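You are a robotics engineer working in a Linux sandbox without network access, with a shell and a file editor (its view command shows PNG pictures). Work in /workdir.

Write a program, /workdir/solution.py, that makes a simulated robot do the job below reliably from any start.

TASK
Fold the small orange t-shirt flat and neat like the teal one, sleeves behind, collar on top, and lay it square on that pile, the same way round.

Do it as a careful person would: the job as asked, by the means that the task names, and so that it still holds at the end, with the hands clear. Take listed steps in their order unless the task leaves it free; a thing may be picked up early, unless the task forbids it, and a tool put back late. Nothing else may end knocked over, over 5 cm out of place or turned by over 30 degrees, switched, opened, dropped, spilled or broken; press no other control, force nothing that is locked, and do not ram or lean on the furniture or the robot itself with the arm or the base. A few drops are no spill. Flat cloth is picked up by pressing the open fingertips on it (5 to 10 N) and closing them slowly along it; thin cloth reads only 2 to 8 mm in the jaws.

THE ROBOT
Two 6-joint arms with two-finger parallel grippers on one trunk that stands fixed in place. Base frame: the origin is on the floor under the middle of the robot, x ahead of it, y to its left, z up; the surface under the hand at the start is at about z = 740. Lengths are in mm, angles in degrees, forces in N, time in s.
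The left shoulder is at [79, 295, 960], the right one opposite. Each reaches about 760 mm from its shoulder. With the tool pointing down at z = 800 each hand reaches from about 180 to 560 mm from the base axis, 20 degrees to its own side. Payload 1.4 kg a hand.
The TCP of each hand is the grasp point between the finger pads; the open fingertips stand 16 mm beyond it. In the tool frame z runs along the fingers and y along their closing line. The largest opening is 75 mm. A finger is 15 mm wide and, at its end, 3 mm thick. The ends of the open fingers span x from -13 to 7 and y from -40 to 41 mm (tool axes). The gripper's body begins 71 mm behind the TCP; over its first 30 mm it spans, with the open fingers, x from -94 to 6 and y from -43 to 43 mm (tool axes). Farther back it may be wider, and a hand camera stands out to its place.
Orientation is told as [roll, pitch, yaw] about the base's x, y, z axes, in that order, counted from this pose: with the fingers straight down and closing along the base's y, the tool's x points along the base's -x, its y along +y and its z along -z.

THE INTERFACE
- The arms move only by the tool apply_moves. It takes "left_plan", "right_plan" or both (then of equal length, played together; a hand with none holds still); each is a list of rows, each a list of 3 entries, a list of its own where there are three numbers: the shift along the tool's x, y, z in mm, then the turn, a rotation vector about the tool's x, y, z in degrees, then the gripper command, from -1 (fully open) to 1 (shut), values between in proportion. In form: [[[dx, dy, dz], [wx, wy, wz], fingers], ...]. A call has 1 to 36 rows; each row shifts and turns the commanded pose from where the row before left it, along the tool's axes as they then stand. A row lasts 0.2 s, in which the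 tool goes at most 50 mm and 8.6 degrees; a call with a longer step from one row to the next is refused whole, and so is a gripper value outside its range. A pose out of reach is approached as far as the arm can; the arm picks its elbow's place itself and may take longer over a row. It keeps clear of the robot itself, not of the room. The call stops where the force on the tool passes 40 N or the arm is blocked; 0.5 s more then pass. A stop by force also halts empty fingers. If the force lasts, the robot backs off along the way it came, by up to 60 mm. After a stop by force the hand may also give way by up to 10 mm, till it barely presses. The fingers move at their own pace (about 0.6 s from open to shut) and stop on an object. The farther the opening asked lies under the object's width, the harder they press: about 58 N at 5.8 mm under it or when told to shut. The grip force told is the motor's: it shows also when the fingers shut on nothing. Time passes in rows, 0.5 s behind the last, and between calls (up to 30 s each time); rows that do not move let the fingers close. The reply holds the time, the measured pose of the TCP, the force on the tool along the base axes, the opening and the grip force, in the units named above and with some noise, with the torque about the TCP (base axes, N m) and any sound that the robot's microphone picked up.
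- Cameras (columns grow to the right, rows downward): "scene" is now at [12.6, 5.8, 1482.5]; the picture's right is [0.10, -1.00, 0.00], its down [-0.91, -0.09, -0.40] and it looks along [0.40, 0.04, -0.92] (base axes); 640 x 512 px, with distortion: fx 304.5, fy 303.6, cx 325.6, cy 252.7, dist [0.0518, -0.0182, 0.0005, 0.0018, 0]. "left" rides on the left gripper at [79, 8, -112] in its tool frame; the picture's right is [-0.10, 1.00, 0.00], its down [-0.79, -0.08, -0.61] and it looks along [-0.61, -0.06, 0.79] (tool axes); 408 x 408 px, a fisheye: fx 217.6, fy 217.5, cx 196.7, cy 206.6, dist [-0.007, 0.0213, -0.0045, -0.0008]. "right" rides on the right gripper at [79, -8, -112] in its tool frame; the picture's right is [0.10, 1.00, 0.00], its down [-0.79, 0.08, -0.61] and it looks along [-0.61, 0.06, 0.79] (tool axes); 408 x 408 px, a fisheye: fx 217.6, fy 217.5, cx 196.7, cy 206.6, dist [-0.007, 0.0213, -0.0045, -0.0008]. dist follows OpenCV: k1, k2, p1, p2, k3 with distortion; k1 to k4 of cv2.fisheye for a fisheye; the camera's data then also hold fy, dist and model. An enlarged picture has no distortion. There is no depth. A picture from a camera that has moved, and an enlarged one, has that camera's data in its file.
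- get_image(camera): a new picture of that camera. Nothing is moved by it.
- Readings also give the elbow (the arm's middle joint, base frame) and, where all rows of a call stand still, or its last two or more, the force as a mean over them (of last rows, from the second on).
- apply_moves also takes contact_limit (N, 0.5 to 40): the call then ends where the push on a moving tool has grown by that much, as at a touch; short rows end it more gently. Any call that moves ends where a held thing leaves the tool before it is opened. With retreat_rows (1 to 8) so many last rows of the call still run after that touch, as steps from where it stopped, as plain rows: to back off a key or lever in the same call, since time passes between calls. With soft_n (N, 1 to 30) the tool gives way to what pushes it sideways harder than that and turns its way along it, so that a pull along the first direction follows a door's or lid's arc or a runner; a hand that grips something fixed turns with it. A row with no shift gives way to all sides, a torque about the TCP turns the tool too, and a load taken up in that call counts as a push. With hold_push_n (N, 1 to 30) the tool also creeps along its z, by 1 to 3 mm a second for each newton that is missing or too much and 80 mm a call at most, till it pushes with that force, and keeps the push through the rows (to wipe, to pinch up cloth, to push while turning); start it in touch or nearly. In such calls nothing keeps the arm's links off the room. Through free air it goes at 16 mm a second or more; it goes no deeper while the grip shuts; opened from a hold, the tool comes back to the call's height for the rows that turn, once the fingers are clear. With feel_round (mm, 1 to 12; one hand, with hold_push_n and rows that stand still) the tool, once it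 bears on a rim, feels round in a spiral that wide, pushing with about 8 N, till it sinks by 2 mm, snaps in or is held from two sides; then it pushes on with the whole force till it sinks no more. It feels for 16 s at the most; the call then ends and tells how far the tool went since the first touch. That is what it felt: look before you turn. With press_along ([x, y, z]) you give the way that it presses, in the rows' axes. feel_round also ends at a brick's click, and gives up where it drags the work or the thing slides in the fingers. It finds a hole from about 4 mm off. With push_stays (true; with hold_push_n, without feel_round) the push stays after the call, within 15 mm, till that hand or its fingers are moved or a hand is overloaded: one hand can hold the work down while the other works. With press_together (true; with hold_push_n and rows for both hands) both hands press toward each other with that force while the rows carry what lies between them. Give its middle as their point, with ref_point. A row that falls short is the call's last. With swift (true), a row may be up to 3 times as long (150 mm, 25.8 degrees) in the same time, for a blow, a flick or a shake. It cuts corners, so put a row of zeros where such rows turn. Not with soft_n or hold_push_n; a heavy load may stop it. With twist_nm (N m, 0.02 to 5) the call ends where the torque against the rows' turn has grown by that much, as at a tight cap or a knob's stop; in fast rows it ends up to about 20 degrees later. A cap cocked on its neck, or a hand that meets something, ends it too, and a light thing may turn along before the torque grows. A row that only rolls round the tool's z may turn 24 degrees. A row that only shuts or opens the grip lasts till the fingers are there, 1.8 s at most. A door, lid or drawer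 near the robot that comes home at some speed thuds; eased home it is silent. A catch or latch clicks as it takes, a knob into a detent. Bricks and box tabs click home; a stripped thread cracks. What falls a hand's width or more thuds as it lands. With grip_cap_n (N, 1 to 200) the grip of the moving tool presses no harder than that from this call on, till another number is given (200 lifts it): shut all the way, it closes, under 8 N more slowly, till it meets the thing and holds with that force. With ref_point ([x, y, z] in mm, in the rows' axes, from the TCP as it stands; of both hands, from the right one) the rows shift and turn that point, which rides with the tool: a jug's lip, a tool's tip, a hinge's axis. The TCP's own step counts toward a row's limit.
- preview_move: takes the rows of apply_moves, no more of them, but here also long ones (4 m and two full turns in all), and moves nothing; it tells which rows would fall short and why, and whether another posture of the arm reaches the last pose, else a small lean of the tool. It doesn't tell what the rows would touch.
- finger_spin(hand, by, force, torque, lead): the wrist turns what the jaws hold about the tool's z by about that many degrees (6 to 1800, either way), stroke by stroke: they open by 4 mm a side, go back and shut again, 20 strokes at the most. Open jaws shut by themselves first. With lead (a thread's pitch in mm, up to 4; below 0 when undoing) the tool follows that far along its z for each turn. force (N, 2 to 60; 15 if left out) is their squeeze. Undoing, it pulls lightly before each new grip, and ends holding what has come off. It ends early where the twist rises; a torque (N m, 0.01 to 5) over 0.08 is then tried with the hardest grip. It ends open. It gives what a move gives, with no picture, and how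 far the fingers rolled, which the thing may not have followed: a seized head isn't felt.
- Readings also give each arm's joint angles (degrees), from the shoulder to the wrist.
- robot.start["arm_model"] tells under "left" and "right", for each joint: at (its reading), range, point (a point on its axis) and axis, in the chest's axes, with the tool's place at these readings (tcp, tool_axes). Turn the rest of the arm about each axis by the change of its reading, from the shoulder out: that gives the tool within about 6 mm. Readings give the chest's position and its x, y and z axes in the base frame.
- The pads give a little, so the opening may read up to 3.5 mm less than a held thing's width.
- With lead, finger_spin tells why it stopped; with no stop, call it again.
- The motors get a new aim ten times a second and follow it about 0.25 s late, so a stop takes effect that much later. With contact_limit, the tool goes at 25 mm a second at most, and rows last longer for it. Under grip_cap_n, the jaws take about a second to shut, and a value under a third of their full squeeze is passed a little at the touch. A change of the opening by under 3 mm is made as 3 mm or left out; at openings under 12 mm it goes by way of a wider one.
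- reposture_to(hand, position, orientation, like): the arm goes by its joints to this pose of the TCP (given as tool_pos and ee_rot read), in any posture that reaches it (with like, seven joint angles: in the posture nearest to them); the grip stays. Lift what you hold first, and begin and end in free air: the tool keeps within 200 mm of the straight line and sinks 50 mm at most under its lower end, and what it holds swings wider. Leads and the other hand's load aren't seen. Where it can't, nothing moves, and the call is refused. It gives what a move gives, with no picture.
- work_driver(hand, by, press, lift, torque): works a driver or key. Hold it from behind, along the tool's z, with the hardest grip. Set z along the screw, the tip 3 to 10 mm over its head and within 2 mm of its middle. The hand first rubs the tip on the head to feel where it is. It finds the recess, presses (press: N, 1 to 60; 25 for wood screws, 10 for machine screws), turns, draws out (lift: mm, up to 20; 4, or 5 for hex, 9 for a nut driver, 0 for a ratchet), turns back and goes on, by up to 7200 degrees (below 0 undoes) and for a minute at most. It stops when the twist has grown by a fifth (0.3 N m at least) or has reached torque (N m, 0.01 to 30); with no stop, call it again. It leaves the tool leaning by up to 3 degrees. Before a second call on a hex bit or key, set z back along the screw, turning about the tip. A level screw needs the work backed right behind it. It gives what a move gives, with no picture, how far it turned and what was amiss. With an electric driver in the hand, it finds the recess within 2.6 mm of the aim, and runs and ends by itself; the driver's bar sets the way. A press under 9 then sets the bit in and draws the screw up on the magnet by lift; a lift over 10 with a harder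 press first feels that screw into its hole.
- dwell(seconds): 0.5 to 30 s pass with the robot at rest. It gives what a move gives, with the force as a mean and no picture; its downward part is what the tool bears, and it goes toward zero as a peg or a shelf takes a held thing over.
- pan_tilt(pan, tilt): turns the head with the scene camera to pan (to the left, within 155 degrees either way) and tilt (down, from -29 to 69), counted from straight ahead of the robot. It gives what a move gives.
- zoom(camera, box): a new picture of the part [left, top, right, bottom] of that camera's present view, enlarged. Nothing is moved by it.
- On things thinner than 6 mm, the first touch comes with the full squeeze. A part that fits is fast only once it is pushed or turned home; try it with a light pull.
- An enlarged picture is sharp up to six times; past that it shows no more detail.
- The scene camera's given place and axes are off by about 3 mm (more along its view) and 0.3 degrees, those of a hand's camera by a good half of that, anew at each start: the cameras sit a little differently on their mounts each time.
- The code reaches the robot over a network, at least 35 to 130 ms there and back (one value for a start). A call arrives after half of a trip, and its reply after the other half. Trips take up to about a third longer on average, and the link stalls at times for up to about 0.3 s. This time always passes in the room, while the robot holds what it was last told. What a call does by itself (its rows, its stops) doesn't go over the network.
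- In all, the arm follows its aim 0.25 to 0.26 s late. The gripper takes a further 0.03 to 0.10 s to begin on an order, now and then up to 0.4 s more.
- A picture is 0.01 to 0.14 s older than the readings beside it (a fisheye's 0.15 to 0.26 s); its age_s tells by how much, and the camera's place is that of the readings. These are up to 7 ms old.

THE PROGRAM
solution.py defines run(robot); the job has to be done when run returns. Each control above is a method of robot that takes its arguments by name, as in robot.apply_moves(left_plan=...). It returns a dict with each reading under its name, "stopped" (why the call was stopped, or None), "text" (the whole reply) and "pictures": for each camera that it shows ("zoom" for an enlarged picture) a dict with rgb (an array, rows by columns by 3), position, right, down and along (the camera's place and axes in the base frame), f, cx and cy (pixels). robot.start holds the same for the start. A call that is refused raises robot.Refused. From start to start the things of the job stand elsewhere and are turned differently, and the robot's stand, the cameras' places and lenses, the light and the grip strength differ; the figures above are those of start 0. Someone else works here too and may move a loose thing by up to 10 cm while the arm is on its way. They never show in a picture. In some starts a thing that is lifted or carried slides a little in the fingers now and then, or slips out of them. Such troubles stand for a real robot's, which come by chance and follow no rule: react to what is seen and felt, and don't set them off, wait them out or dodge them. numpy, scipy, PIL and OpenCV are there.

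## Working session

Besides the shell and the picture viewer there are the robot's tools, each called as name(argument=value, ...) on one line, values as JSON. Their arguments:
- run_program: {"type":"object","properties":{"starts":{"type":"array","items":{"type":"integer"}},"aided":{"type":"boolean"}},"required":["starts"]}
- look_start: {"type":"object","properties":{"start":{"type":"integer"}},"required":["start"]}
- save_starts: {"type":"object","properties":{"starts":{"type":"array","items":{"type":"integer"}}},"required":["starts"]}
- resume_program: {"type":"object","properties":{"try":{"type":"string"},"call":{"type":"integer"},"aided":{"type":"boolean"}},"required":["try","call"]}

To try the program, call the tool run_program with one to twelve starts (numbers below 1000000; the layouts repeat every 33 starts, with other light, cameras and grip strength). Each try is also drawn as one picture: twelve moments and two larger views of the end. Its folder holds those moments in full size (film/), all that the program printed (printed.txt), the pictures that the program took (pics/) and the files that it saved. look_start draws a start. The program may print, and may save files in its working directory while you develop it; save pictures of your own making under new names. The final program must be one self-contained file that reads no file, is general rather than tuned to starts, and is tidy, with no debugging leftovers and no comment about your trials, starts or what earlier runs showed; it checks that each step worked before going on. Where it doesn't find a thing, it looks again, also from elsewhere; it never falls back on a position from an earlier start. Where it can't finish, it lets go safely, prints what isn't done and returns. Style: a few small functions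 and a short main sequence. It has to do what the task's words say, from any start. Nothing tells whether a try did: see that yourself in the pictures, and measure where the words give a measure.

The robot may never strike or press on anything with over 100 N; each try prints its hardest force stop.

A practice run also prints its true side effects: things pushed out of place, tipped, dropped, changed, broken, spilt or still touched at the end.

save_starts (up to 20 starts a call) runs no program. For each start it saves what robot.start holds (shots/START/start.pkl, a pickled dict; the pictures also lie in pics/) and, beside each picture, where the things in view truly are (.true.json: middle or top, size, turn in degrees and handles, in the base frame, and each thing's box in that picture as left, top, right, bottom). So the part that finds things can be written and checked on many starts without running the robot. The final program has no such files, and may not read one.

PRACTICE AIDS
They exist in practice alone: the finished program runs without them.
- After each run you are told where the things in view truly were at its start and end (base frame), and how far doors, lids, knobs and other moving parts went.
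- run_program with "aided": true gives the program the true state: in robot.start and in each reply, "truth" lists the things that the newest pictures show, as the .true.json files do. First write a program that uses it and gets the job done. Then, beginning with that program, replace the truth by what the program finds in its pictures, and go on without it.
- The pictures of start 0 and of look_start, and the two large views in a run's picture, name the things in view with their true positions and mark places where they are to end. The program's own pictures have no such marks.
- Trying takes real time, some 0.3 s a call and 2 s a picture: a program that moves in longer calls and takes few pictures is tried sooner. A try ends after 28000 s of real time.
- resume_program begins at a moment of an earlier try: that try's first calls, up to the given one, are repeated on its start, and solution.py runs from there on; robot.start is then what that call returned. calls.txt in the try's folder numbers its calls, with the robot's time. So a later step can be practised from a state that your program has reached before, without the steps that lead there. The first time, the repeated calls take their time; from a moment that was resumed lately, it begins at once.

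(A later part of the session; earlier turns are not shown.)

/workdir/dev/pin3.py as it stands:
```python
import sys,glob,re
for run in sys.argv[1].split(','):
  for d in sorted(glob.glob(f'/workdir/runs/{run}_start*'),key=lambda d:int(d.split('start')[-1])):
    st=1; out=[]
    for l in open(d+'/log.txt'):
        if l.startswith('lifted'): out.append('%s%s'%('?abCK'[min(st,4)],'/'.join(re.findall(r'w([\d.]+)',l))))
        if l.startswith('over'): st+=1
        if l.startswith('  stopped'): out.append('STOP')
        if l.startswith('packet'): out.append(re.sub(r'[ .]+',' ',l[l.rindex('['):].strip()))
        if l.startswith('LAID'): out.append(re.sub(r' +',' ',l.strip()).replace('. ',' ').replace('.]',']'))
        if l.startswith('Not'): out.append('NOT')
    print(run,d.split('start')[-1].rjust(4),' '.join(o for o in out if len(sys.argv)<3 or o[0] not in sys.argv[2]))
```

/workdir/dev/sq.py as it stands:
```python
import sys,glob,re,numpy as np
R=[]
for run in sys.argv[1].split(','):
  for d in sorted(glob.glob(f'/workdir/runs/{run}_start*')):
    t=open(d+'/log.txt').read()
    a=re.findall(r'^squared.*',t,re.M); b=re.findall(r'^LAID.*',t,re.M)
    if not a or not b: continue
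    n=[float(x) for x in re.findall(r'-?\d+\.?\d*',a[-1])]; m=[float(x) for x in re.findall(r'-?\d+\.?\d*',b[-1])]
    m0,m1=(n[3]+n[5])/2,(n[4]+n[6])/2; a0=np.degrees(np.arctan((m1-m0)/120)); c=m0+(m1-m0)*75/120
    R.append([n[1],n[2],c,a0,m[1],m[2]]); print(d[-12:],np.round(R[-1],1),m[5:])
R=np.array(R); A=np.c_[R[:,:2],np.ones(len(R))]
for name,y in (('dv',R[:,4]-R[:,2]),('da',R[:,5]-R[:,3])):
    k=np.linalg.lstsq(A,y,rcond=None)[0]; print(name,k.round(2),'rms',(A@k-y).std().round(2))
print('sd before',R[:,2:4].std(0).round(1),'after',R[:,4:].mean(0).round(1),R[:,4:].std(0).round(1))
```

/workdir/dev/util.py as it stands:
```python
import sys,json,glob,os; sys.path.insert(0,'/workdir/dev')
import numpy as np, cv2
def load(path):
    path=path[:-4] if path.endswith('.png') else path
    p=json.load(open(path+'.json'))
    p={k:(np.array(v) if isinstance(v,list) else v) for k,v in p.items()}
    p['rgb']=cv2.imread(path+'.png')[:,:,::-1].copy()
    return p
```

run_program(starts=[241,226,236,245,254,255,256,257,258,260,261,263])

```text
start 241: the program ran to its end; ended at 287 s after 229 calls; force stops 0; side effects: none; picture: runs/076_start241/film.png
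truly, at the start (base frame, mm): small orange t-shirt middle [464.0, -58.0, 742.0], its own corners (two of the hem, then the upper outer ends) [[702.0, 99.0, 742.0], [689.0, -233.0, 742.0], [339.0, -306.0, 743.0], [359.0, 199.0, 743.0]], the middle of its top edge [261.0, -50.0, 742.0], 100% lying open; folded teal t-shirt middle [470.0, -477.0, 771.0], turned 103.0 degrees; folded yellow t-shirt middle [456.0, -478.0, 750.0], turned 100.0 degrees
truly, at the end (base frame, mm): small orange t-shirt middle [477.0, -457.0, 795.0], its own corners (two of the hem, then the upper outer ends) [[401.0, -505.0, 797.0], [378.0, -484.0, 791.0], [474.0, -508.0, 795.0], [491.0, -462.0, 789.0]], the middle of its top edge [372.0, -492.0, 788.0], 26% lying open; folded teal t-shirt middle [475.0, -462.0, 771.0], turned 110.0 degrees; folded yellow t-shirt middle [462.0, -463.0, 750.0], turned 110.0 degrees

start 226: the program ran to its end; ended at 258 s after 204 calls; force stops 0; side effects: none; picture: runs/076_start226/film.png
truly, at the start (base frame, mm): small orange t-shirt middle [407.0, 50.0, 742.0], its own corners (two of the hem, then the upper outer ends) [[602.0, 258.0, 742.0], [666.0, -69.0, 742.0], [343.0, -220.0, 743.0], [245.0, 275.0, 743.0]], the middle of its top edge [208.0, 10.0, 742.0], 100% lying open; folded teal t-shirt middle [328.0, -395.0, 771.0], turned 77.0 degrees; folded yellow t-shirt middle [320.0, -383.0, 750.0], turned 75.0 degrees
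truly, at the end (base frame, mm): small orange t-shirt middle [342.0, -388.0, 795.0], its own corners (two of the hem, then the upper outer ends) [[242.0, -374.0, 796.0], [253.0, -330.0, 791.0], [313.0, -405.0, 802.0], [344.0, -320.0, 792.0]], the middle of its top edge [246.0, -350.0, 800.0], 25% lying open; folded teal t-shirt middle [340.0, -386.0, 771.0], turned 71.0 degrees; folded yellow t-shirt middle [323.0, -380.0, 750.0], turned 71.0 degrees

start 236: the program ran to its end; ended at 269 s after 203 calls; force stops 0; side effects: none; picture: runs/076_start236/film.png
truly, at the start (base frame, mm): small orange t-shirt middle [420.0, -47.0, 742.0], its own corners (two of the hem, then the upper outer ends) [[676.0, 78.0, 742.0], [620.0, -250.0, 742.0], [265.0, -277.0, 743.0], [349.0, 221.0, 743.0]], the middle of its top edge [220.0, -13.0, 742.0], 100% lying open; folded teal t-shirt middle [420.0, -565.0, 771.0], turned 110.0 degrees; folded yellow t-shirt middle [407.0, -564.0, 750.0], turned 107.0 degrees
truly, at the end (base frame, mm): small orange t-shirt middle [406.0, -570.0, 795.0], its own corners (two of the hem, then the upper outer ends) [[312.0, -597.0, 792.0], [307.0, -528.0, 790.0], [391.0, -632.0, 800.0], [430.0, -574.0, 796.0]], the middle of its top edge [296.0, -580.0, 787.0], 25% lying open; folded teal t-shirt middle [397.0, -564.0, 771.0], turned 98.0 degrees; folded yellow t-shirt middle [383.0, -570.0, 750.0], turned 99.0 degrees

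start 245: the program ran to its end; ended at 269 s after 212 calls; force stops 0; side effects: none; picture: runs/076_start245/film.png
truly, at the start (base frame, mm): small orange t-shirt middle [447.0, -19.0, 742.0], its own corners (two of the hem, then the upper outer ends) [[712.0, 86.0, 742.0], [631.0, -237.0, 742.0], [274.0, -235.0, 743.0], [398.0, 254.0, 743.0]], the middle of its top edge [250.0, 31.0, 742.0], 100% lying open; folded teal t-shirt middle [444.0, -491.0, 771.0], turned 67.0 degrees; folded yellow t-shirt middle [439.0, -484.0, 750.0], turned 65.0 degrees
truly, at the end (base frame, mm): small orange t-shirt middle [473.0, -492.0, 795.0], its own corners (two of the hem, then the upper outer ends) [[369.0, -494.0, 794.0], [371.0, -468.0, 798.0], [459.0, -500.0, 792.0], [494.0, -485.0, 787.0]], the middle of its top edge [369.0, -460.0, 799.0], 26% lying open; folded teal t-shirt middle [469.0, -484.0, 771.0], turned 80.0 degrees; folded yellow t-shirt middle [455.0, -472.0, 750.0], turned 80.0 degrees

start 254: the program ran to its end; ended at 267 s after 205 calls; force stops 0; side effects: none; picture: runs/076_start254/film.png
truly, at the start (base frame, mm): small orange t-shirt middle [426.0, 54.0, 742.0], its own corners (two of the hem, then the upper outer ends) [[662.0, 215.0, 742.0], [653.0, -118.0, 742.0], [305.0, -195.0, 743.0], [317.0, 309.0, 743.0]], the middle of its top edge [223.0, 59.0, 742.0], 100% lying open; folded teal t-shirt middle [359.0, -329.0, 771.0], turned 92.0 degrees; folded yellow t-shirt middle [348.0, -322.0, 750.0], turned 89.0 degrees
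truly, at the end (base frame, mm): small orange t-shirt middle [375.0, -320.0, 795.0], its own corners (two of the hem, then the upper outer ends) [[285.0, -342.0, 791.0], [283.0, -307.0, 793.0], [361.0, -317.0, 797.0], [384.0, -329.0, 793.0]], the middle of its top edge [262.0, -308.0, 783.0], 27% lying open; folded teal t-shirt middle [372.0, -322.0, 771.0], turned 87.0 degrees; folded yellow t-shirt middle [358.0, -316.0, 750.0], turned 86.0 degrees

start 255: the program ran to its end; ended at 246 s after 190 calls; force stops 0; side effects: none; picture: runs/076_start255/film.png
truly, at the start (base frame, mm): small orange t-shirt middle [487.0, -34.0, 742.0], its own corners (two of the hem, then the upper outer ends) [[698.0, 158.0, 742.0], [736.0, -173.0, 742.0], [401.0, -298.0, 743.0], [344.0, 204.0, 743.0]], the middle of its top edge [285.0, -57.0, 742.0], 100% lying open; folded teal t-shirt middle [428.0, -560.0, 771.0], turned 85.0 degrees; folded yellow t-shirt middle [418.0, -547.0, 750.0], turned 83.0 degrees
truly, at the end (base frame, mm): small orange t-shirt middle [469.0, -554.0, 796.0], its own corners (two of the hem, then the upper outer ends) [[372.0, -580.0, 792.0], [368.0, -545.0, 794.0], [452.0, -618.0, 799.0], [513.0, -570.0, 790.0]], the middle of its top edge [359.0, -567.0, 793.0], 25% lying open; folded yellow t-shirt middle [444.0, -554.0, 750.0], turned 93.0 degrees; folded teal t-shirt middle [469.0, -553.0, 771.0], turned 96.0 degrees

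start 256: the program ran to its end; ended at 281 s after 216 calls; force stops 0; side effects: none; picture: runs/076_start256/film.png
truly, at the start (base frame, mm): small orange t-shirt middle [511.0, -51.0, 742.0], its own corners (two of the hem, then the upper outer ends) [[764.0, 81.0, 742.0], [717.0, -249.0, 742.0], [362.0, -285.0, 743.0], [433.0, 215.0, 743.0]], the middle of its top edge [310.0, -23.0, 742.0], 100% lying open; folded teal t-shirt middle [558.0, -482.0, 771.0], turned 110.0 degrees; folded yellow t-shirt middle [545.0, -480.0, 750.0], turned 107.0 degrees
truly, at the end (base frame, mm): small orange t-shirt middle [561.0, -459.0, 795.0], its own corners (two of the hem, then the upper outer ends) [[486.0, -514.0, 800.0], [456.0, -475.0, 792.0], [546.0, -520.0, 799.0], [574.0, -451.0, 786.0]], the middle of its top edge [457.0, -490.0, 792.0], 25% lying open

start 257: the program ran to its end; ended at 272 s after 200 calls; force stops 0; side effects: none; picture: runs/076_start257/film.png
truly, at the start (base frame, mm): small orange t-shirt middle [469.0, 27.0, 742.0], its own corners (two of the hem, then the upper outer ends) [[693.0, 203.0, 742.0], [708.0, -129.0, 742.0], [366.0, -231.0, 743.0], [343.0, 273.0, 743.0]], the middle of its top edge [266.0, 17.0, 742.0], 100% lying open; folded teal t-shirt middle [454.0, -433.0, 771.0], turned 92.0 degrees; folded yellow t-shirt middle [443.0, -426.0, 750.0], turned 89.0 degrees
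truly, at the end (base frame, mm): small orange t-shirt middle [464.0, -415.0, 796.0], its own corners (two of the hem, then the upper outer ends) [[368.0, -449.0, 795.0], [365.0, -407.0, 795.0], [489.0, -377.0, 790.0], [483.0, -424.0, 797.0]], the middle of its top edge [354.0, -438.0, 789.0], 26% lying open; folded yellow t-shirt middle [446.0, -427.0, 750.0], turned 97.0 degrees; folded teal t-shirt middle [467.0, -422.0, 771.0], turned 98.0 degrees

start 258: the program ran to its end; ended at 254 s after 199 calls; force stops 0; side effects: none; picture: runs/076_start258/film.png
truly, at the start (base frame, mm): small orange t-shirt middle [412.0, 9.0, 742.0], its own corners (two of the hem, then the upper outer ends) [[601.0, 223.0, 742.0], [674.0, -102.0, 742.0], [356.0, -262.0, 743.0], [245.0, 230.0, 743.0]], the middle of its top edge [214.0, -35.0, 742.0], 100% lying open; folded teal t-shirt middle [335.0, -469.0, 771.0], turned 112.0 degrees; folded yellow t-shirt middle [323.0, -466.0, 750.0], turned 110.0 degrees
truly, at the end (base frame, mm): small orange t-shirt middle [367.0, -449.0, 795.0], its own corners (two of the hem, then the upper outer ends) [[275.0, -497.0, 792.0], [260.0, -468.0, 792.0], [350.0, -487.0, 809.0], [429.0, -469.0, 791.0]], the middle of its top edge [260.0, -461.0, 796.0], 26% lying open; folded teal t-shirt middle [356.0, -451.0, 771.0], turned 106.0 degrees; folded yellow t-shirt middle [339.0, -459.0, 750.0], turned 102.0 degrees

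start 260: the program ran to its end; ended at 259 s after 202 calls; force stops 0; side effects: none; picture: runs/076_start260/film.png
truly, at the start (base frame, mm): small orange t-shirt middle [439.0, 145.0, 742.0], its own corners (two of the hem, then the upper outer ends) [[669.0, 313.0, 742.0], [672.0, -20.0, 742.0], [326.0, -108.0, 743.0], [322.0, 396.0, 743.0]], the middle of its top edge [236.0, 144.0, 742.0], 100% lying open; folded teal t-shirt middle [431.0, -339.0, 771.0], turned 99.0 degrees; folded yellow t-shirt middle [417.0, -340.0, 750.0], turned 97.0 degrees
truly, at the end (base frame, mm): small orange t-shirt middle [434.0, -321.0, 795.0], its own corners (two of the hem, then the upper outer ends) [[340.0, -375.0, 792.0], [343.0, -311.0, 801.0], [395.0, -284.0, 793.0], [432.0, -325.0, 786.0]], the middle of its top edge [335.0, -367.0, 793.0], 27% lying open

start 261: the program ran to its end; ended at 266 s after 213 calls; force stops 0; side effects: none; picture: runs/076_start261/film.png
truly, at the start (base frame, mm): small orange t-shirt middle [492.0, 73.0, 742.0], its own corners (two of the hem, then the upper outer ends) [[723.0, 240.0, 742.0], [724.0, -93.0, 742.0], [378.0, -180.0, 743.0], [376.0, 325.0, 743.0]], the middle of its top edge [289.0, 72.0, 742.0], 100% lying open; folded teal t-shirt middle [436.0, -395.0, 771.0], turned 121.0 degrees; folded yellow t-shirt middle [424.0, -391.0, 750.0], turned 118.0 degrees
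truly, at the end (base frame, mm): small orange t-shirt middle [427.0, -382.0, 795.0], its own corners (two of the hem, then the upper outer ends) [[346.0, -453.0, 792.0], [321.0, -410.0, 792.0], [430.0, -419.0, 802.0], [439.0, -384.0, 787.0]], the middle of its top edge [336.0, -441.0, 792.0], 27% lying open; folded teal t-shirt middle [427.0, -386.0, 771.0], turned 117.0 degrees; folded yellow t-shirt middle [416.0, -389.0, 750.0], turned 116.0 degrees

start 263: the program ran to its end; ended at 270 s after 201 calls; force stops 0; side effects: none; picture: runs/076_start263/film.png
truly, at the start (base frame, mm): small orange t-shirt middle [429.0, -59.0, 742.0], its own corners (two of the hem, then the upper outer ends) [[671.0, 92.0, 742.0], [649.0, -240.0, 742.0], [297.0, -303.0, 743.0], [331.0, 201.0, 743.0]], the middle of its top edge [227.0, -45.0, 742.0], 100% lying open; folded teal t-shirt middle [307.0, -510.0, 771.0], turned 87.0 degrees; folded yellow t-shirt middle [297.0, -498.0, 750.0], turned 84.0 degrees
truly, at the end (base frame, mm): small orange t-shirt middle [326.0, -510.0, 796.0], its own corners (two of the hem, then the upper outer ends) [[217.0, -525.0, 794.0], [238.0, -488.0, 795.0], [305.0, -544.0, 803.0], [349.0, -481.0, 795.0]], the middle of its top edge [216.0, -506.0, 792.0], 26% lying open; folded teal t-shirt middle [315.0, -508.0, 771.0], turned 86.0 degrees; folded yellow t-shirt middle [304.0, -499.0, 750.0], turned 87.0 degrees
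```

```bash
cd /workdir/dev; python3 pin3.py 076; python3 sq.py 076; python3 end.py o1 076 241,226,236,245,254,255,256,257,258,260,261,263 400; for s in 255 245 256 258; do grep -v "^pressed" ../runs/076_start$s/log.txt | sed -n '/^push/,$p' | cut -c1-160; echo; done
```

```text
076  226 a1.8/2.3 b2.8/3.7 C3.0/2.5 [227 171 ] K3.2/3.7 LAID [3 6] -3.4 [228 197] [-108 -90] [116 106]
076  236 a2.5/2.1 b2.7/2.7 C3.4/2.9 [227 179 ] K5.2/5.9 LAID [3 1] -0.1 [225 191] [-110 -95] [115 96]
076  241 a2.2/2.9 b2.3/3.8 STOP STOP C2.9/2.9 [220 175 ] K4.7/4.9 LAID [-2 3] 7.6 [226 186] [-118 -93] [114 95]
076  245 a2.7/3.9 b2.7/3.6 C3.6/2.7 [226 186 ] K5.1/4.5 LAID [1 3] 2.9 [222 203] [-108 -97] [111 103]
076  254 a1.9/3.3 b2.2/3.3 C3.0/2.6 [234 184 ] K1.9/4.8 LAID [-3 5] 0.3 [238 195] [-122 -92] [115 102]
076  255 a2.8/3.7 b2.4/3.6 C1.8/2.6 [232 171 ] K4.7/4.9 LAID [13 6] 1.7 [227 186] [-99 -88] [126 96]
076  256 a1.8/2.4 b2.8/3.4 C2.8/3.2 STOP [230 180 ] K2.0/5.6 LAID [6 4] 1.6 [222 186] [-103 -88] [117 97]
076  257 a2.1/3.8 b2.1/3.4 C2.9/2.3 [233 190 ] K3.6/5.1 LAID [1 1] 0.9 [227 206] [-113 -100] [114 106]
076  258 a1.9/3.8 b2.1/3.5 C3.2/1.8 [227 182 ] K4.5/6.1 LAID [7 6] -4.0 [226 197] [-109 -90] [115 103]
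076  260 a1.9/3.7 b2.2/3.1 C3.1/3.4 [225 190 ] K4.7/5.3 LAID [1 3] 5.5 [227 197] [-113 -98] [109 102]
076  261 a2.4/2.8 b2.4/3.2 C1.8/3.6 [223 188 ] K3.8/4.8 LAID [-1 1] 4.4 [220 202] [-114 -99] [109 99]
076  263 a1.8/3.5 b2.4/2.4 C3.5/2.4 [229 178 ] K4.5/3.8 LAID [10 4] -0.1 [224 186] [-102 -88] [122 98]
076_start226 [-15.    8.   21.2  -4.8   6.   -3.4] [-108.0, -90.0, 116.0, 106.0]
076_start236 [ 3.  -2.  -1.1  1.4  1.  -0.1] [-110.0, -95.0, 115.0, 96.0]
076_start241 [ 12.   -5.5 -10.1   2.6   3.    7.6] [-118.0, -93.0, 114.0, 95.0]
076_start245 [-2.   3.3  8.5 -3.8  3.   2.9] [-108.0, -97.0, 111.0, 103.0]
076_start254 [ 7.  -4.7 -6.8  3.6  5.   0.3] [-122.0, -92.0, 115.0, 102.0]
076_start255 [ 3.  -0.7  1.   0.   6.   1.7] [-99.0, -88.0, 126.0, 96.0]
076_start256 [ 1.  -0.2  2.4 -0.5  4.   1.6] [-103.0, -88.0, 117.0, 97.0]
076_start257 [ 3.   0.8  2.7 -2.1  1.   0.9] [-113.0, -100.0, 114.0, 106.0]
076_start258 [-8.   1.3  8.4  1.4  6.  -4. ] [-109.0, -90.0, 115.0, 103.0]
076_start260 [ 5.  -2.4 -2.8  1.   3.   5.5] [-113.0, -98.0, 109.0, 102.0]
076_start261 [ 3.  -0.1  1.4 -1.2  1.   4.4] [-114.0, -99.0, 109.0, 99.0]
076_start263 [-3.   0.5  4.9  0.7  4.  -0.1] [-102.0, -88.0, 122.0, 98.0]
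dv [ 0.06 -1.99  0.78] rms 1.35
da [1.16 2.17 1.02] rms 1.71
sd before [7.7 2.4] after [3.6 1.4] [1.8 3.2]
push [ 432. -563.] -4.9 goal [ 420. -290.] 8
beside t=178/0 | r [ 433 -664  757] e[ 0 -6  9] F[-2  2  1] w74.9
pushed t=182/0 | r [ 449 -400  760] e[  7 -17  12] F[ 3 -4  6] w74.9
teal [ 426. -308.] 6.4 [221. 188.]
packet [339.  -0.] 10.4 [232. 171.]
lifted [ 3.1 -5.5] t=203/0 | l [422  76 765] e[-1 -3 -3] F[ 0 -1 -1] w4.7 | r [444 -52 754] e[-5  1 -6] F[ 1  1 -2] w4.9
hover t=213/0 | l [ 486 -235  825] e[-4 -4  8] F[-1  0  0] w4.6 | r [ 501 -368  824] e[-4  1  5] F[-4  1  0] w4.9
squared [0. 3.] turn -0.7 edges [array([92., 89.]), array([-90., -87.])] tail -136.0
down t=215/0 | l [ 516 -227  812] e[-2 -1 -5] F[ 0 -1  0] w4.6 | r [ 528 -362  803] e[-3  1  6] F[-2  2  0] w4.9
LAID [13.  6.] 1.7 [227. 186.] [-99. -88.] [126.  96.]
push [ 435. -298.] 7.6 goal [ 445. -558.] -1
beside t=235/0 | r [ 426 -201  749] e[-5  2 -3] F[ 2  2 -1] w74.4
pushed t=238/0 | r [ 452 -458  754] e[0 5 3] F[-2  1  0] w74.4
orange [ 464. -556.] 7.9 [224. 193.]

push [ 437. -487.] -22.8 goal [ 450. -280.] 16
beside t=185/0 | r [ 415 -584  748] e[-5 -2 -5] F[ 1  0 -1] w75.0
pushed t=188/0 | r [ 519 -375  762] e[ 4 -8  9] F[-3  0  2] w75.0
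push [ 485. -282.] 11.2 goal [ 480. -260.] 16
beside t=202/0 | r [ 558 -370  751] e[ 5 -5  5] F[ 3 -1  0] w75.0
pushed t=203/0 | r [ 553 -344  743] e[ 2 -6 -2] F[ 4 -2  1] w75.0
teal [ 468. -229.] 19.2 [218. 186.]
packet [337.   7.] 12.6 [226. 186.]
lifted [2.3 2.2] t=225/0 | l [407  87 761] e[-1 -1 -5] F[ 2 -1 -1] w5.1 | r [441 -42 756] e[-5  2 -6] F[1 1 0] w4.5
hover t=234/0 | l [ 508 -140  822] e[-2 -2  5] F[ 0  0 -1] w5.1 | r [ 555 -272  824] e[-3  3  5] F[ 1  1 -1] w4.5
squared [ 0. -2.] turn 3.3 edges [array([109., 101.]), array([-82., -90.])] tail -133.0
down t=236/0 | l [ 529 -134  807] e[-3 -2 -6] F[-2  0 -1] w5.1 | r [ 582 -263  797] e[-7  2  0] F[0 0 0] w4.5
LAID [1. 3.] 2.9 [222. 203.] [-108.  -97.] [111. 103.]
push [ 464. -223.] 22.1 goal [ 439. -484.] -11
beside t=258/0 | r [ 458 -121  745] e[-5  0 -6] F[2 2 1] w75.0
pushed t=262/0 | r [ 502 -392  756] e[6 6 5] F[-3  1  1] w75.0
orange [ 459. -484.] -9.2 [223. 201.]

push [ 558. -472.] 19.1 goal [ 480. -260.] 20
  !! margin right [ 607. -599.  756.] 527.0 [ 85.  14.  56.  -2. -42.]
  stopped: None ['right hand out of reach, approached as far as the arm can: row 3 (row 3: the arm is stretched; short by 7.0 mm and 3.0 degrees)']
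  at t=188/0 | r [ 622 -606  793] e[0 0 0] F[-3  1  2] w42.6
push [ 553. -460.] 14.9 goal [ 490. -260.] 20
beside t=202/0 | r [ 585 -563  753] e[  3 -13   4] F[ 1 -1  0] w42.8
pushed t=205/0 | r [ 525 -356  748] e[ 1 -8  0] F[ 4 -2 -1] w42.6
teal [ 493. -249.] 13.3 [220. 186.]
packet [346.   4.] 11.5 [230. 180.]
lifted [-1.6  1.5] t=236/0 | l [427  81 754] e[ 1 -3 -4] F[ 1 -1  0] w2.0 | r [445 -44 758] e[-1  2 -5] F[ 2  1 -1] w5.6
hover t=245/0 | l [ 549 -171  826] e[ 2 -5  8] F[ 2 -2  0] w2.0 | r [ 578 -300  824] e[0 0 5] F[-4  0  1] w5.6
squared [-0.  1.] turn -0.2 edges [array([93., 92.]), array([-87., -88.])] tail -131.0
down t=248/0 | l [ 573 -160  804] e[ 0 -2 -6] F[ 3 -3 -2] w2.0 | r [ 603 -292  802] e[-1  1  5] F[0 0 0] w5.6
LAID [6. 4.] 1.6 [222. 186.] [-103.  -88.] [117.  97.]
push [ 494. -241.] 14.9 goal [ 563. -466.] 19
beside t=270/0 | r [ 467 -147  747] e[-4  2 -6] F[1 1 0] w75.0
pushed t=272/0 | r [ 522 -372  756] e[-1  7  2] F[-4  1  1] w75.0
orange [ 551. -451.] 20.4 [219. 191.]

push [ 335. -472.] 21.6 goal [ 390. -250.] -16
beside t=182/0 | r [ 320 -579  747] e[-3  0 -4] F[ 2 -2 -1] w74.6
pushed t=185/0 | r [ 303 -332  749] e[-1 -4 -2] F[ 0 -1 -1] w74.6
teal [ 378. -260.] -15.1 [220. 182.]
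packet [337.  14.] 11.2 [227. 182.]
lifted [ 0.7 -5.3] t=210/0 | l [411  92 763] e[-2 -1 -6] F[0 0 0] w4.5 | r [437 -38 750] e[-4  0 -9] F[ 1  2 -1] w6.1
hover t=219/0 | l [ 461 -212  823] e[-4 -2  5] F[ 1 -2  0] w4.3 | r [ 425 -342  821] e[-2  5  2] F[-2  1  0] w5.8
squared [-0. -8.] turn 1.3 edges [array([104.,  98.]), array([-91., -79.])] tail -132.0
down t=222/0 | l [ 483 -227  819] e[-5 -2 -2] F[-3  2  0] w4.2 | r [ 449 -358  799] e[-4  4  2] F[-2  1  1] w5.8
LAID [7. 6.] -4.0 [226. 197.] [-109.  -90.] [115. 103.]
push [ 383. -254.] -19.1 goal [ 339. -464.] 10
beside t=242/0 | r [ 416 -163  748] e[-3  3 -5] F[ 2  2 -2] w74.9
pushed t=245/0 | r [ 292 -364  750] e[-2  3 -3] F[ 1  1 -2] w74.9
orange [ 354. -449.] 11.7 [220. 201.]
```

View /workdir/dev/o1.png

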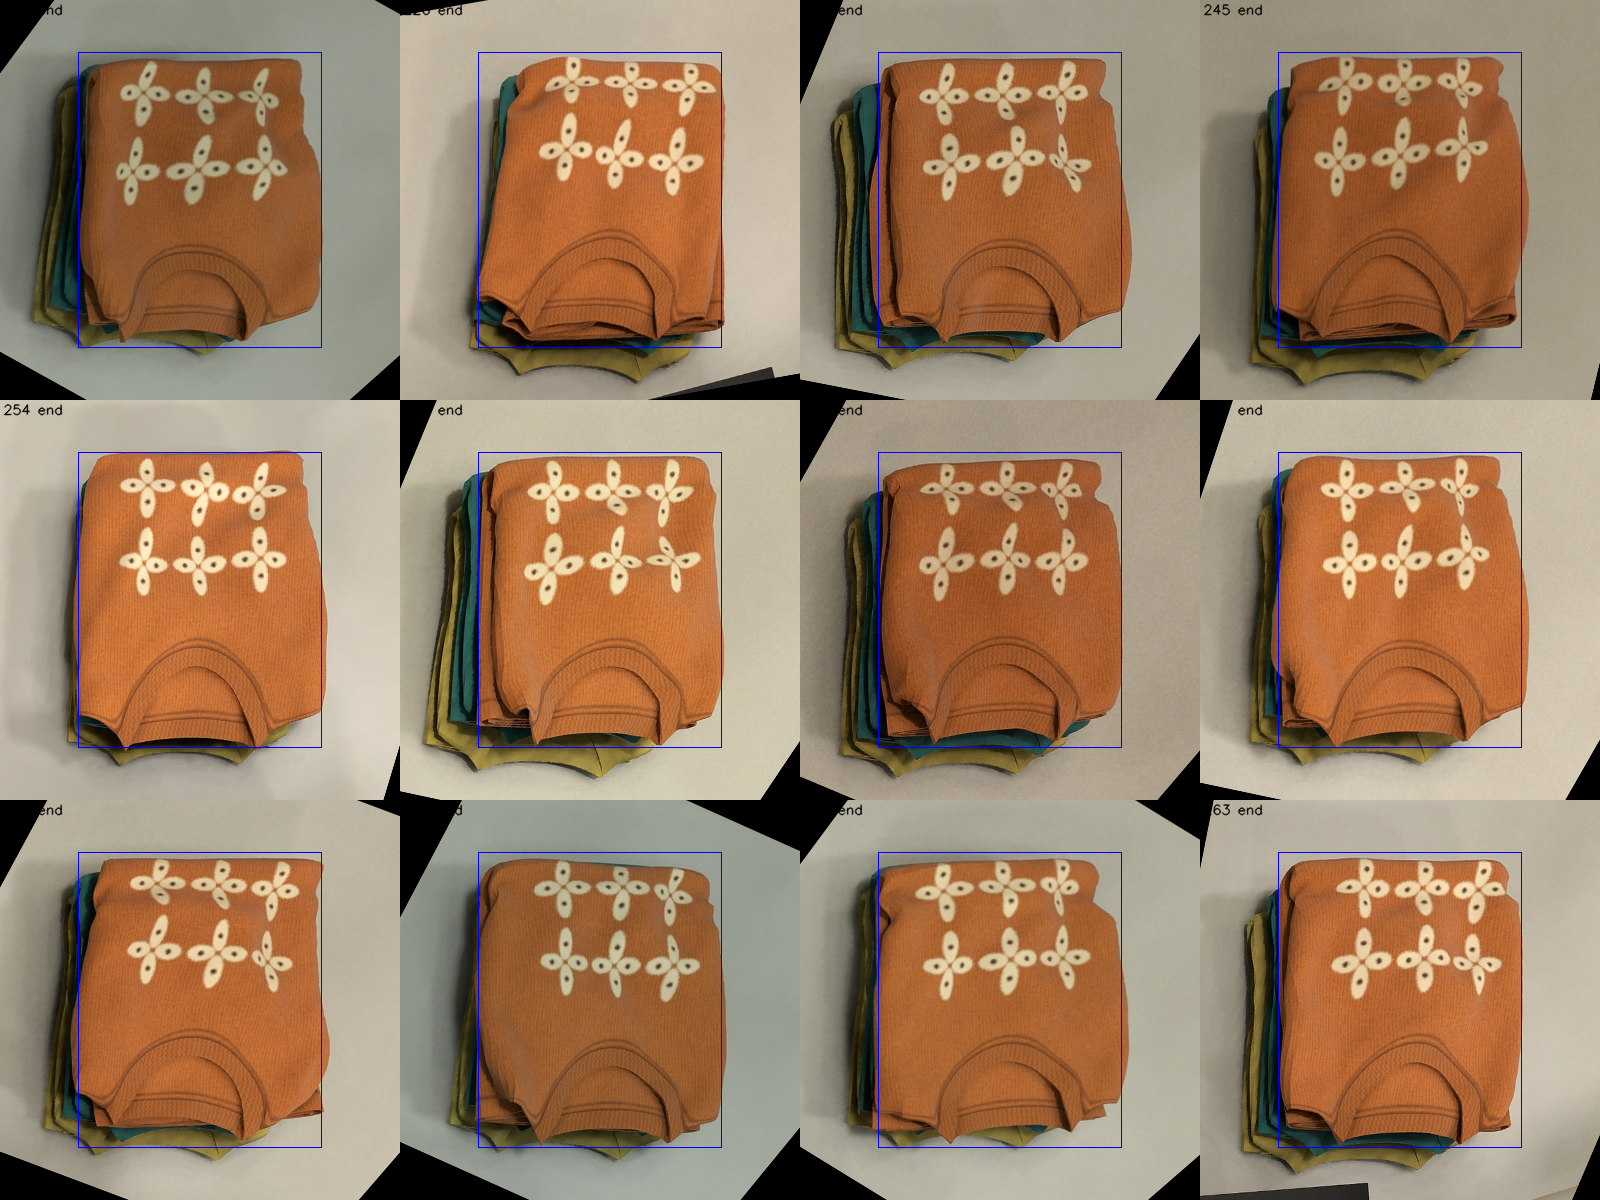

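```bash
cd /workdir/dev; sed -n 1,45p ../runs/076_start241/log.txt | cut -c1-190
```

```text
{}
frame [703. -72.] 177.8 gap 1.7 v+ [165. 164.] v- [-164. -164.] ext [  -0. -256.] [449. 256.]
frame [ 510. -158.] 89.0 gap 3.4 v+ [165. 164.] v- [-164. -162.] ext [   4. -255.] [447. 254.]
pressed {'left': [-7.0, 15.0, 8.5]} t=37/0 | l [283 183 739] e[ 2 -3 12] F[-2  0 17] w32.9 | r [ 366 -141  741] e[ 2  2 16] F[-2  1 10] w32.9
pressed {'right': [-12.0, 5.0, -0.9]} t=37/0 | l [283 183 739] e[ 2 -3 12] F[-2  0 17] w32.9 | r [ 366 -141  741] e[ 2  2 16] F[-2  1 10] w32.9
pressed {'left': [-3.0, -4.0, -0.1]} t=41/0 | l [277 198 740] e[ 2 -2 11] F[-2  0 12] w32.9 | r [ 356 -138  741] e[ 4  1 15] F[-3 -1  8] w32.9
pressed {'right': [2.0, 2.0, -1.3]} t=41/0 | l [277 198 740] e[ 2 -2 11] F[-2  0 12] w32.9 | r [ 356 -138  741] e[ 4  1 15] F[-3 -1  8] w32.9
pressed {'left': [-2.0, -1.0, -0.0]} t=45/0 | l [275 196 740] e[ 4 -1 12] F[-2  0 13] w32.9 | r [ 356 -136  741] e[ 2  2 16] F[-2  0  9] w32.8
pressed {'right': [1.0, -1.0, 0.4]} t=45/0 | l [275 196 740] e[ 4 -1 12] F[-2  0 13] w32.9 | r [ 356 -136  741] e[ 2  2 16] F[-2  0  9] w32.8
lifted [0. 0.] t=52/0 | l [271 197 752] e[ 0  0 -2] F[ 1  1 -1] w2.2 | r [ 352 -139  749] e[-2 -2 -6] F[0 1 0] w2.9
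over t=55/0 | l [534 189 761] e[ 1 -3  7] F[ 0 -1  1] w2.2 | r [ 430 -136  757] e[-2  1  3] F[-2 -2  1] w2.9
frame [ 480. -148.] 88.1 gap 4.9 v+ [83. 77.] v- [-166. -157.] ext [  -2. -247.] [445.  83.]
frame [ 320. -160.] 91.0 gap 4.8 v+ [82. 79.] v- [-166. -156.] ext [  -1. -246.] [446.  82.]
pressed {'left': [-2.0, -3.0, -7.0]} t=92/0 | l [545 179 739] e[ 8  0 24] F[-1  0  5] w32.9 | r [ 467 -137  741] e[ 2  2 21] F[-2  0  8] w33.1
pressed {'right': [3.0, -5.0, -2.6]} t=92/0 | l [545 179 739] e[ 8  0 24] F[-1  0  5] w32.9 | r [ 467 -137  741] e[ 2  2 21] F[-2  0  8] w33.1
pressed {'left': [5.0, -0.0, -0.6]} t=96/0 | l [541 177 741] e[ 5  0 24] F[-1  1  4] w32.9 | r [ 469 -142  740] e[ 2  1 21] F[-2 -1  8] w32.9
pressed {'right': [-2.0, -2.0, -0.1]} t=96/0 | l [541 177 741] e[ 5  0 24] F[-1  1  4] w32.9 | r [ 469 -142  740] e[ 2  1 21] F[-2 -1  8] w32.9
pressed {'left': [1.0, 1.0, -0.4]} t=101/0 | l [546 176 742] e[ 6 -1 24] F[-2  0  6] w32.9 | r [ 469 -142  740] e[ 2  1 21] F[-3 -1  9] w32.9
lifted [-9.8  9.1] t=107/0 | l [538 176 747] e[-2  0 -8] F[ 4  0 -2] w2.3 | r [ 463 -146  746] e[-5 -2 -9] F[1 0 0] w3.8
over t=110/0 | l [293 172 760] e[-6  1  2] F[-2  1  1] w2.3 | r [ 386 -143  754] e[1 1 0] F[1 1 0] w3.8
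frame [ 324. -161.] 87.9 gap 5.7 v+ [82. 78.] v- [-84. -76.] ext [  1. -84.] [441.  82.]
frame [222.  -7.] 10.2 gap 5.9 v+ [83. 78.] v- [-81. -80.] ext [  2. -82.] [435.  83.]
  stopped: None ['right hand out of reach, approached as far as the arm can: row 2 (row 2: the arm would meet the other arm; short by 10.0 mm and 0.0 degrees)']
  at t=160/0 | l [609   0 742] e[0 0 0] F[-1  1  0] w0.0 | r [272   6 745] e[0 0 0] F[1 0 1] w0.0
  stopped: None ['right hand out of reach, approached as far as the arm can: row 2 (row 2: the arm would meet the other arm; short by 13.0 mm and 0.0 degrees)']
  at t=161/0 | l [609  -1 792] e[0 0 0] F[ 5 -2 -1] w0.0 | r [271   5 774] e[0 0 0] F[1 2 0] w0.0
frame [222.   6.] -1.0 gap 5.4 v+ [82. 78.] v- [-82. -78.] ext [  2. -82.] [440.  82.]
pressed {'left': [8.0, 9.0, 0.0]} t=178/0 | l [637  56 733] e[10 -3 22] F[-2  0  4] w32.9 | r [633 -72 748] e[10  2 24] F[-1 -1  3] w32.9
pressed {'right': [-2.0, 2.0, 0.0]} t=178/0 | l [637  56 733] e[10 -3 22] F[-2  0  4] w32.9 | r [633 -72 748] e[10  2 24] F[-1 -1  3] w32.9
pressed {'left': [3.0, 4.0, 0.0]} t=182/0 | l [643  62 733] e[ 8 -5 22] F[-4  2  4] w32.9 | r [633 -71 748] e[10  2 23] F[-1 -1  4] w32.9
pressed {'left': [-1.0, -1.0, 0.0]} t=187/0 | l [648  65 732] e[10 -6 23] F[-3  1  3] w32.9 | r [634 -71 748] e[11  3 23] F[-2 -1  3] w32.9
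lifted [-7.8  6.6] t=193/0 | l [635  68 735] e[ -3  -3 -11] F[-1  0 -1] w2.9 | r [621 -74 750] e[ -2  -1 -12] F[-3  0 -1] w2.9
trim [15.  8.] turn 13.2
over t=199/0 | l [278  65 768] e[ 1 -1  3] F[ 0 -1  1] w2.9 | r [303 -48 769] e[1 4 4] F[1 1 0] w2.5
push [ 465. -472.] 11.7 goal [ 430. -300.] 12
beside t=217/0 | r [ 490 -570  752] e[ 3 -6  8] F[ 3 -2  1] w75.1
pushed t=220/0 | r [ 450 -403  742] e[ 4 -9 -2] F[ 3 -4  1] w75.1
teal [ 426. -307.] 8.2 [218. 186.]
packet [323.  18.] 14.7 [220. 175.]
pressed {'left': [2.0, 0.0, 0.0]} t=236/0 | l [412  92 741] e[13 -6 17] F[-2  1  8] w32.0 | r [425 -25 748] e[ 5  3 19] F[-1 -2  6] w33.1
pressed {'right': [-2.0, -0.0, 0.0]} t=236/0 | l [412  92 741] e[13 -6 17] F[-2  1  8] w32.0 | r [425 -25 748] e[ 5  3 19] F[-1 -2  6] w33.1
lifted [-7.8  6.6] t=242/0 | l [401  97 752] e[ 1 -2 -2] F[ 1 -1  0] w4.7 | r [416 -27 755] e[-4  0 -7] F[ 1  2 -1] w4.9
hover t=252/0 | l [ 484 -233  825] e[-2 -2  7] F[ 2 -3  0] w4.7 | r [ 500 -364  822] e[-5 -1  3] F[-4  1  0] w4.9
squared [ 0. 12.] turn -5.5 edges [array([78., 79.]), array([-105.,  -95.])] tail -146.0
down t=255/0 | l [ 515 -215  799] e[-3  0 -9] F[ 0 -1  0] w4.5 | r [ 522 -348  803] e[-2  0  6] F[-2  1  1] w4.9
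```

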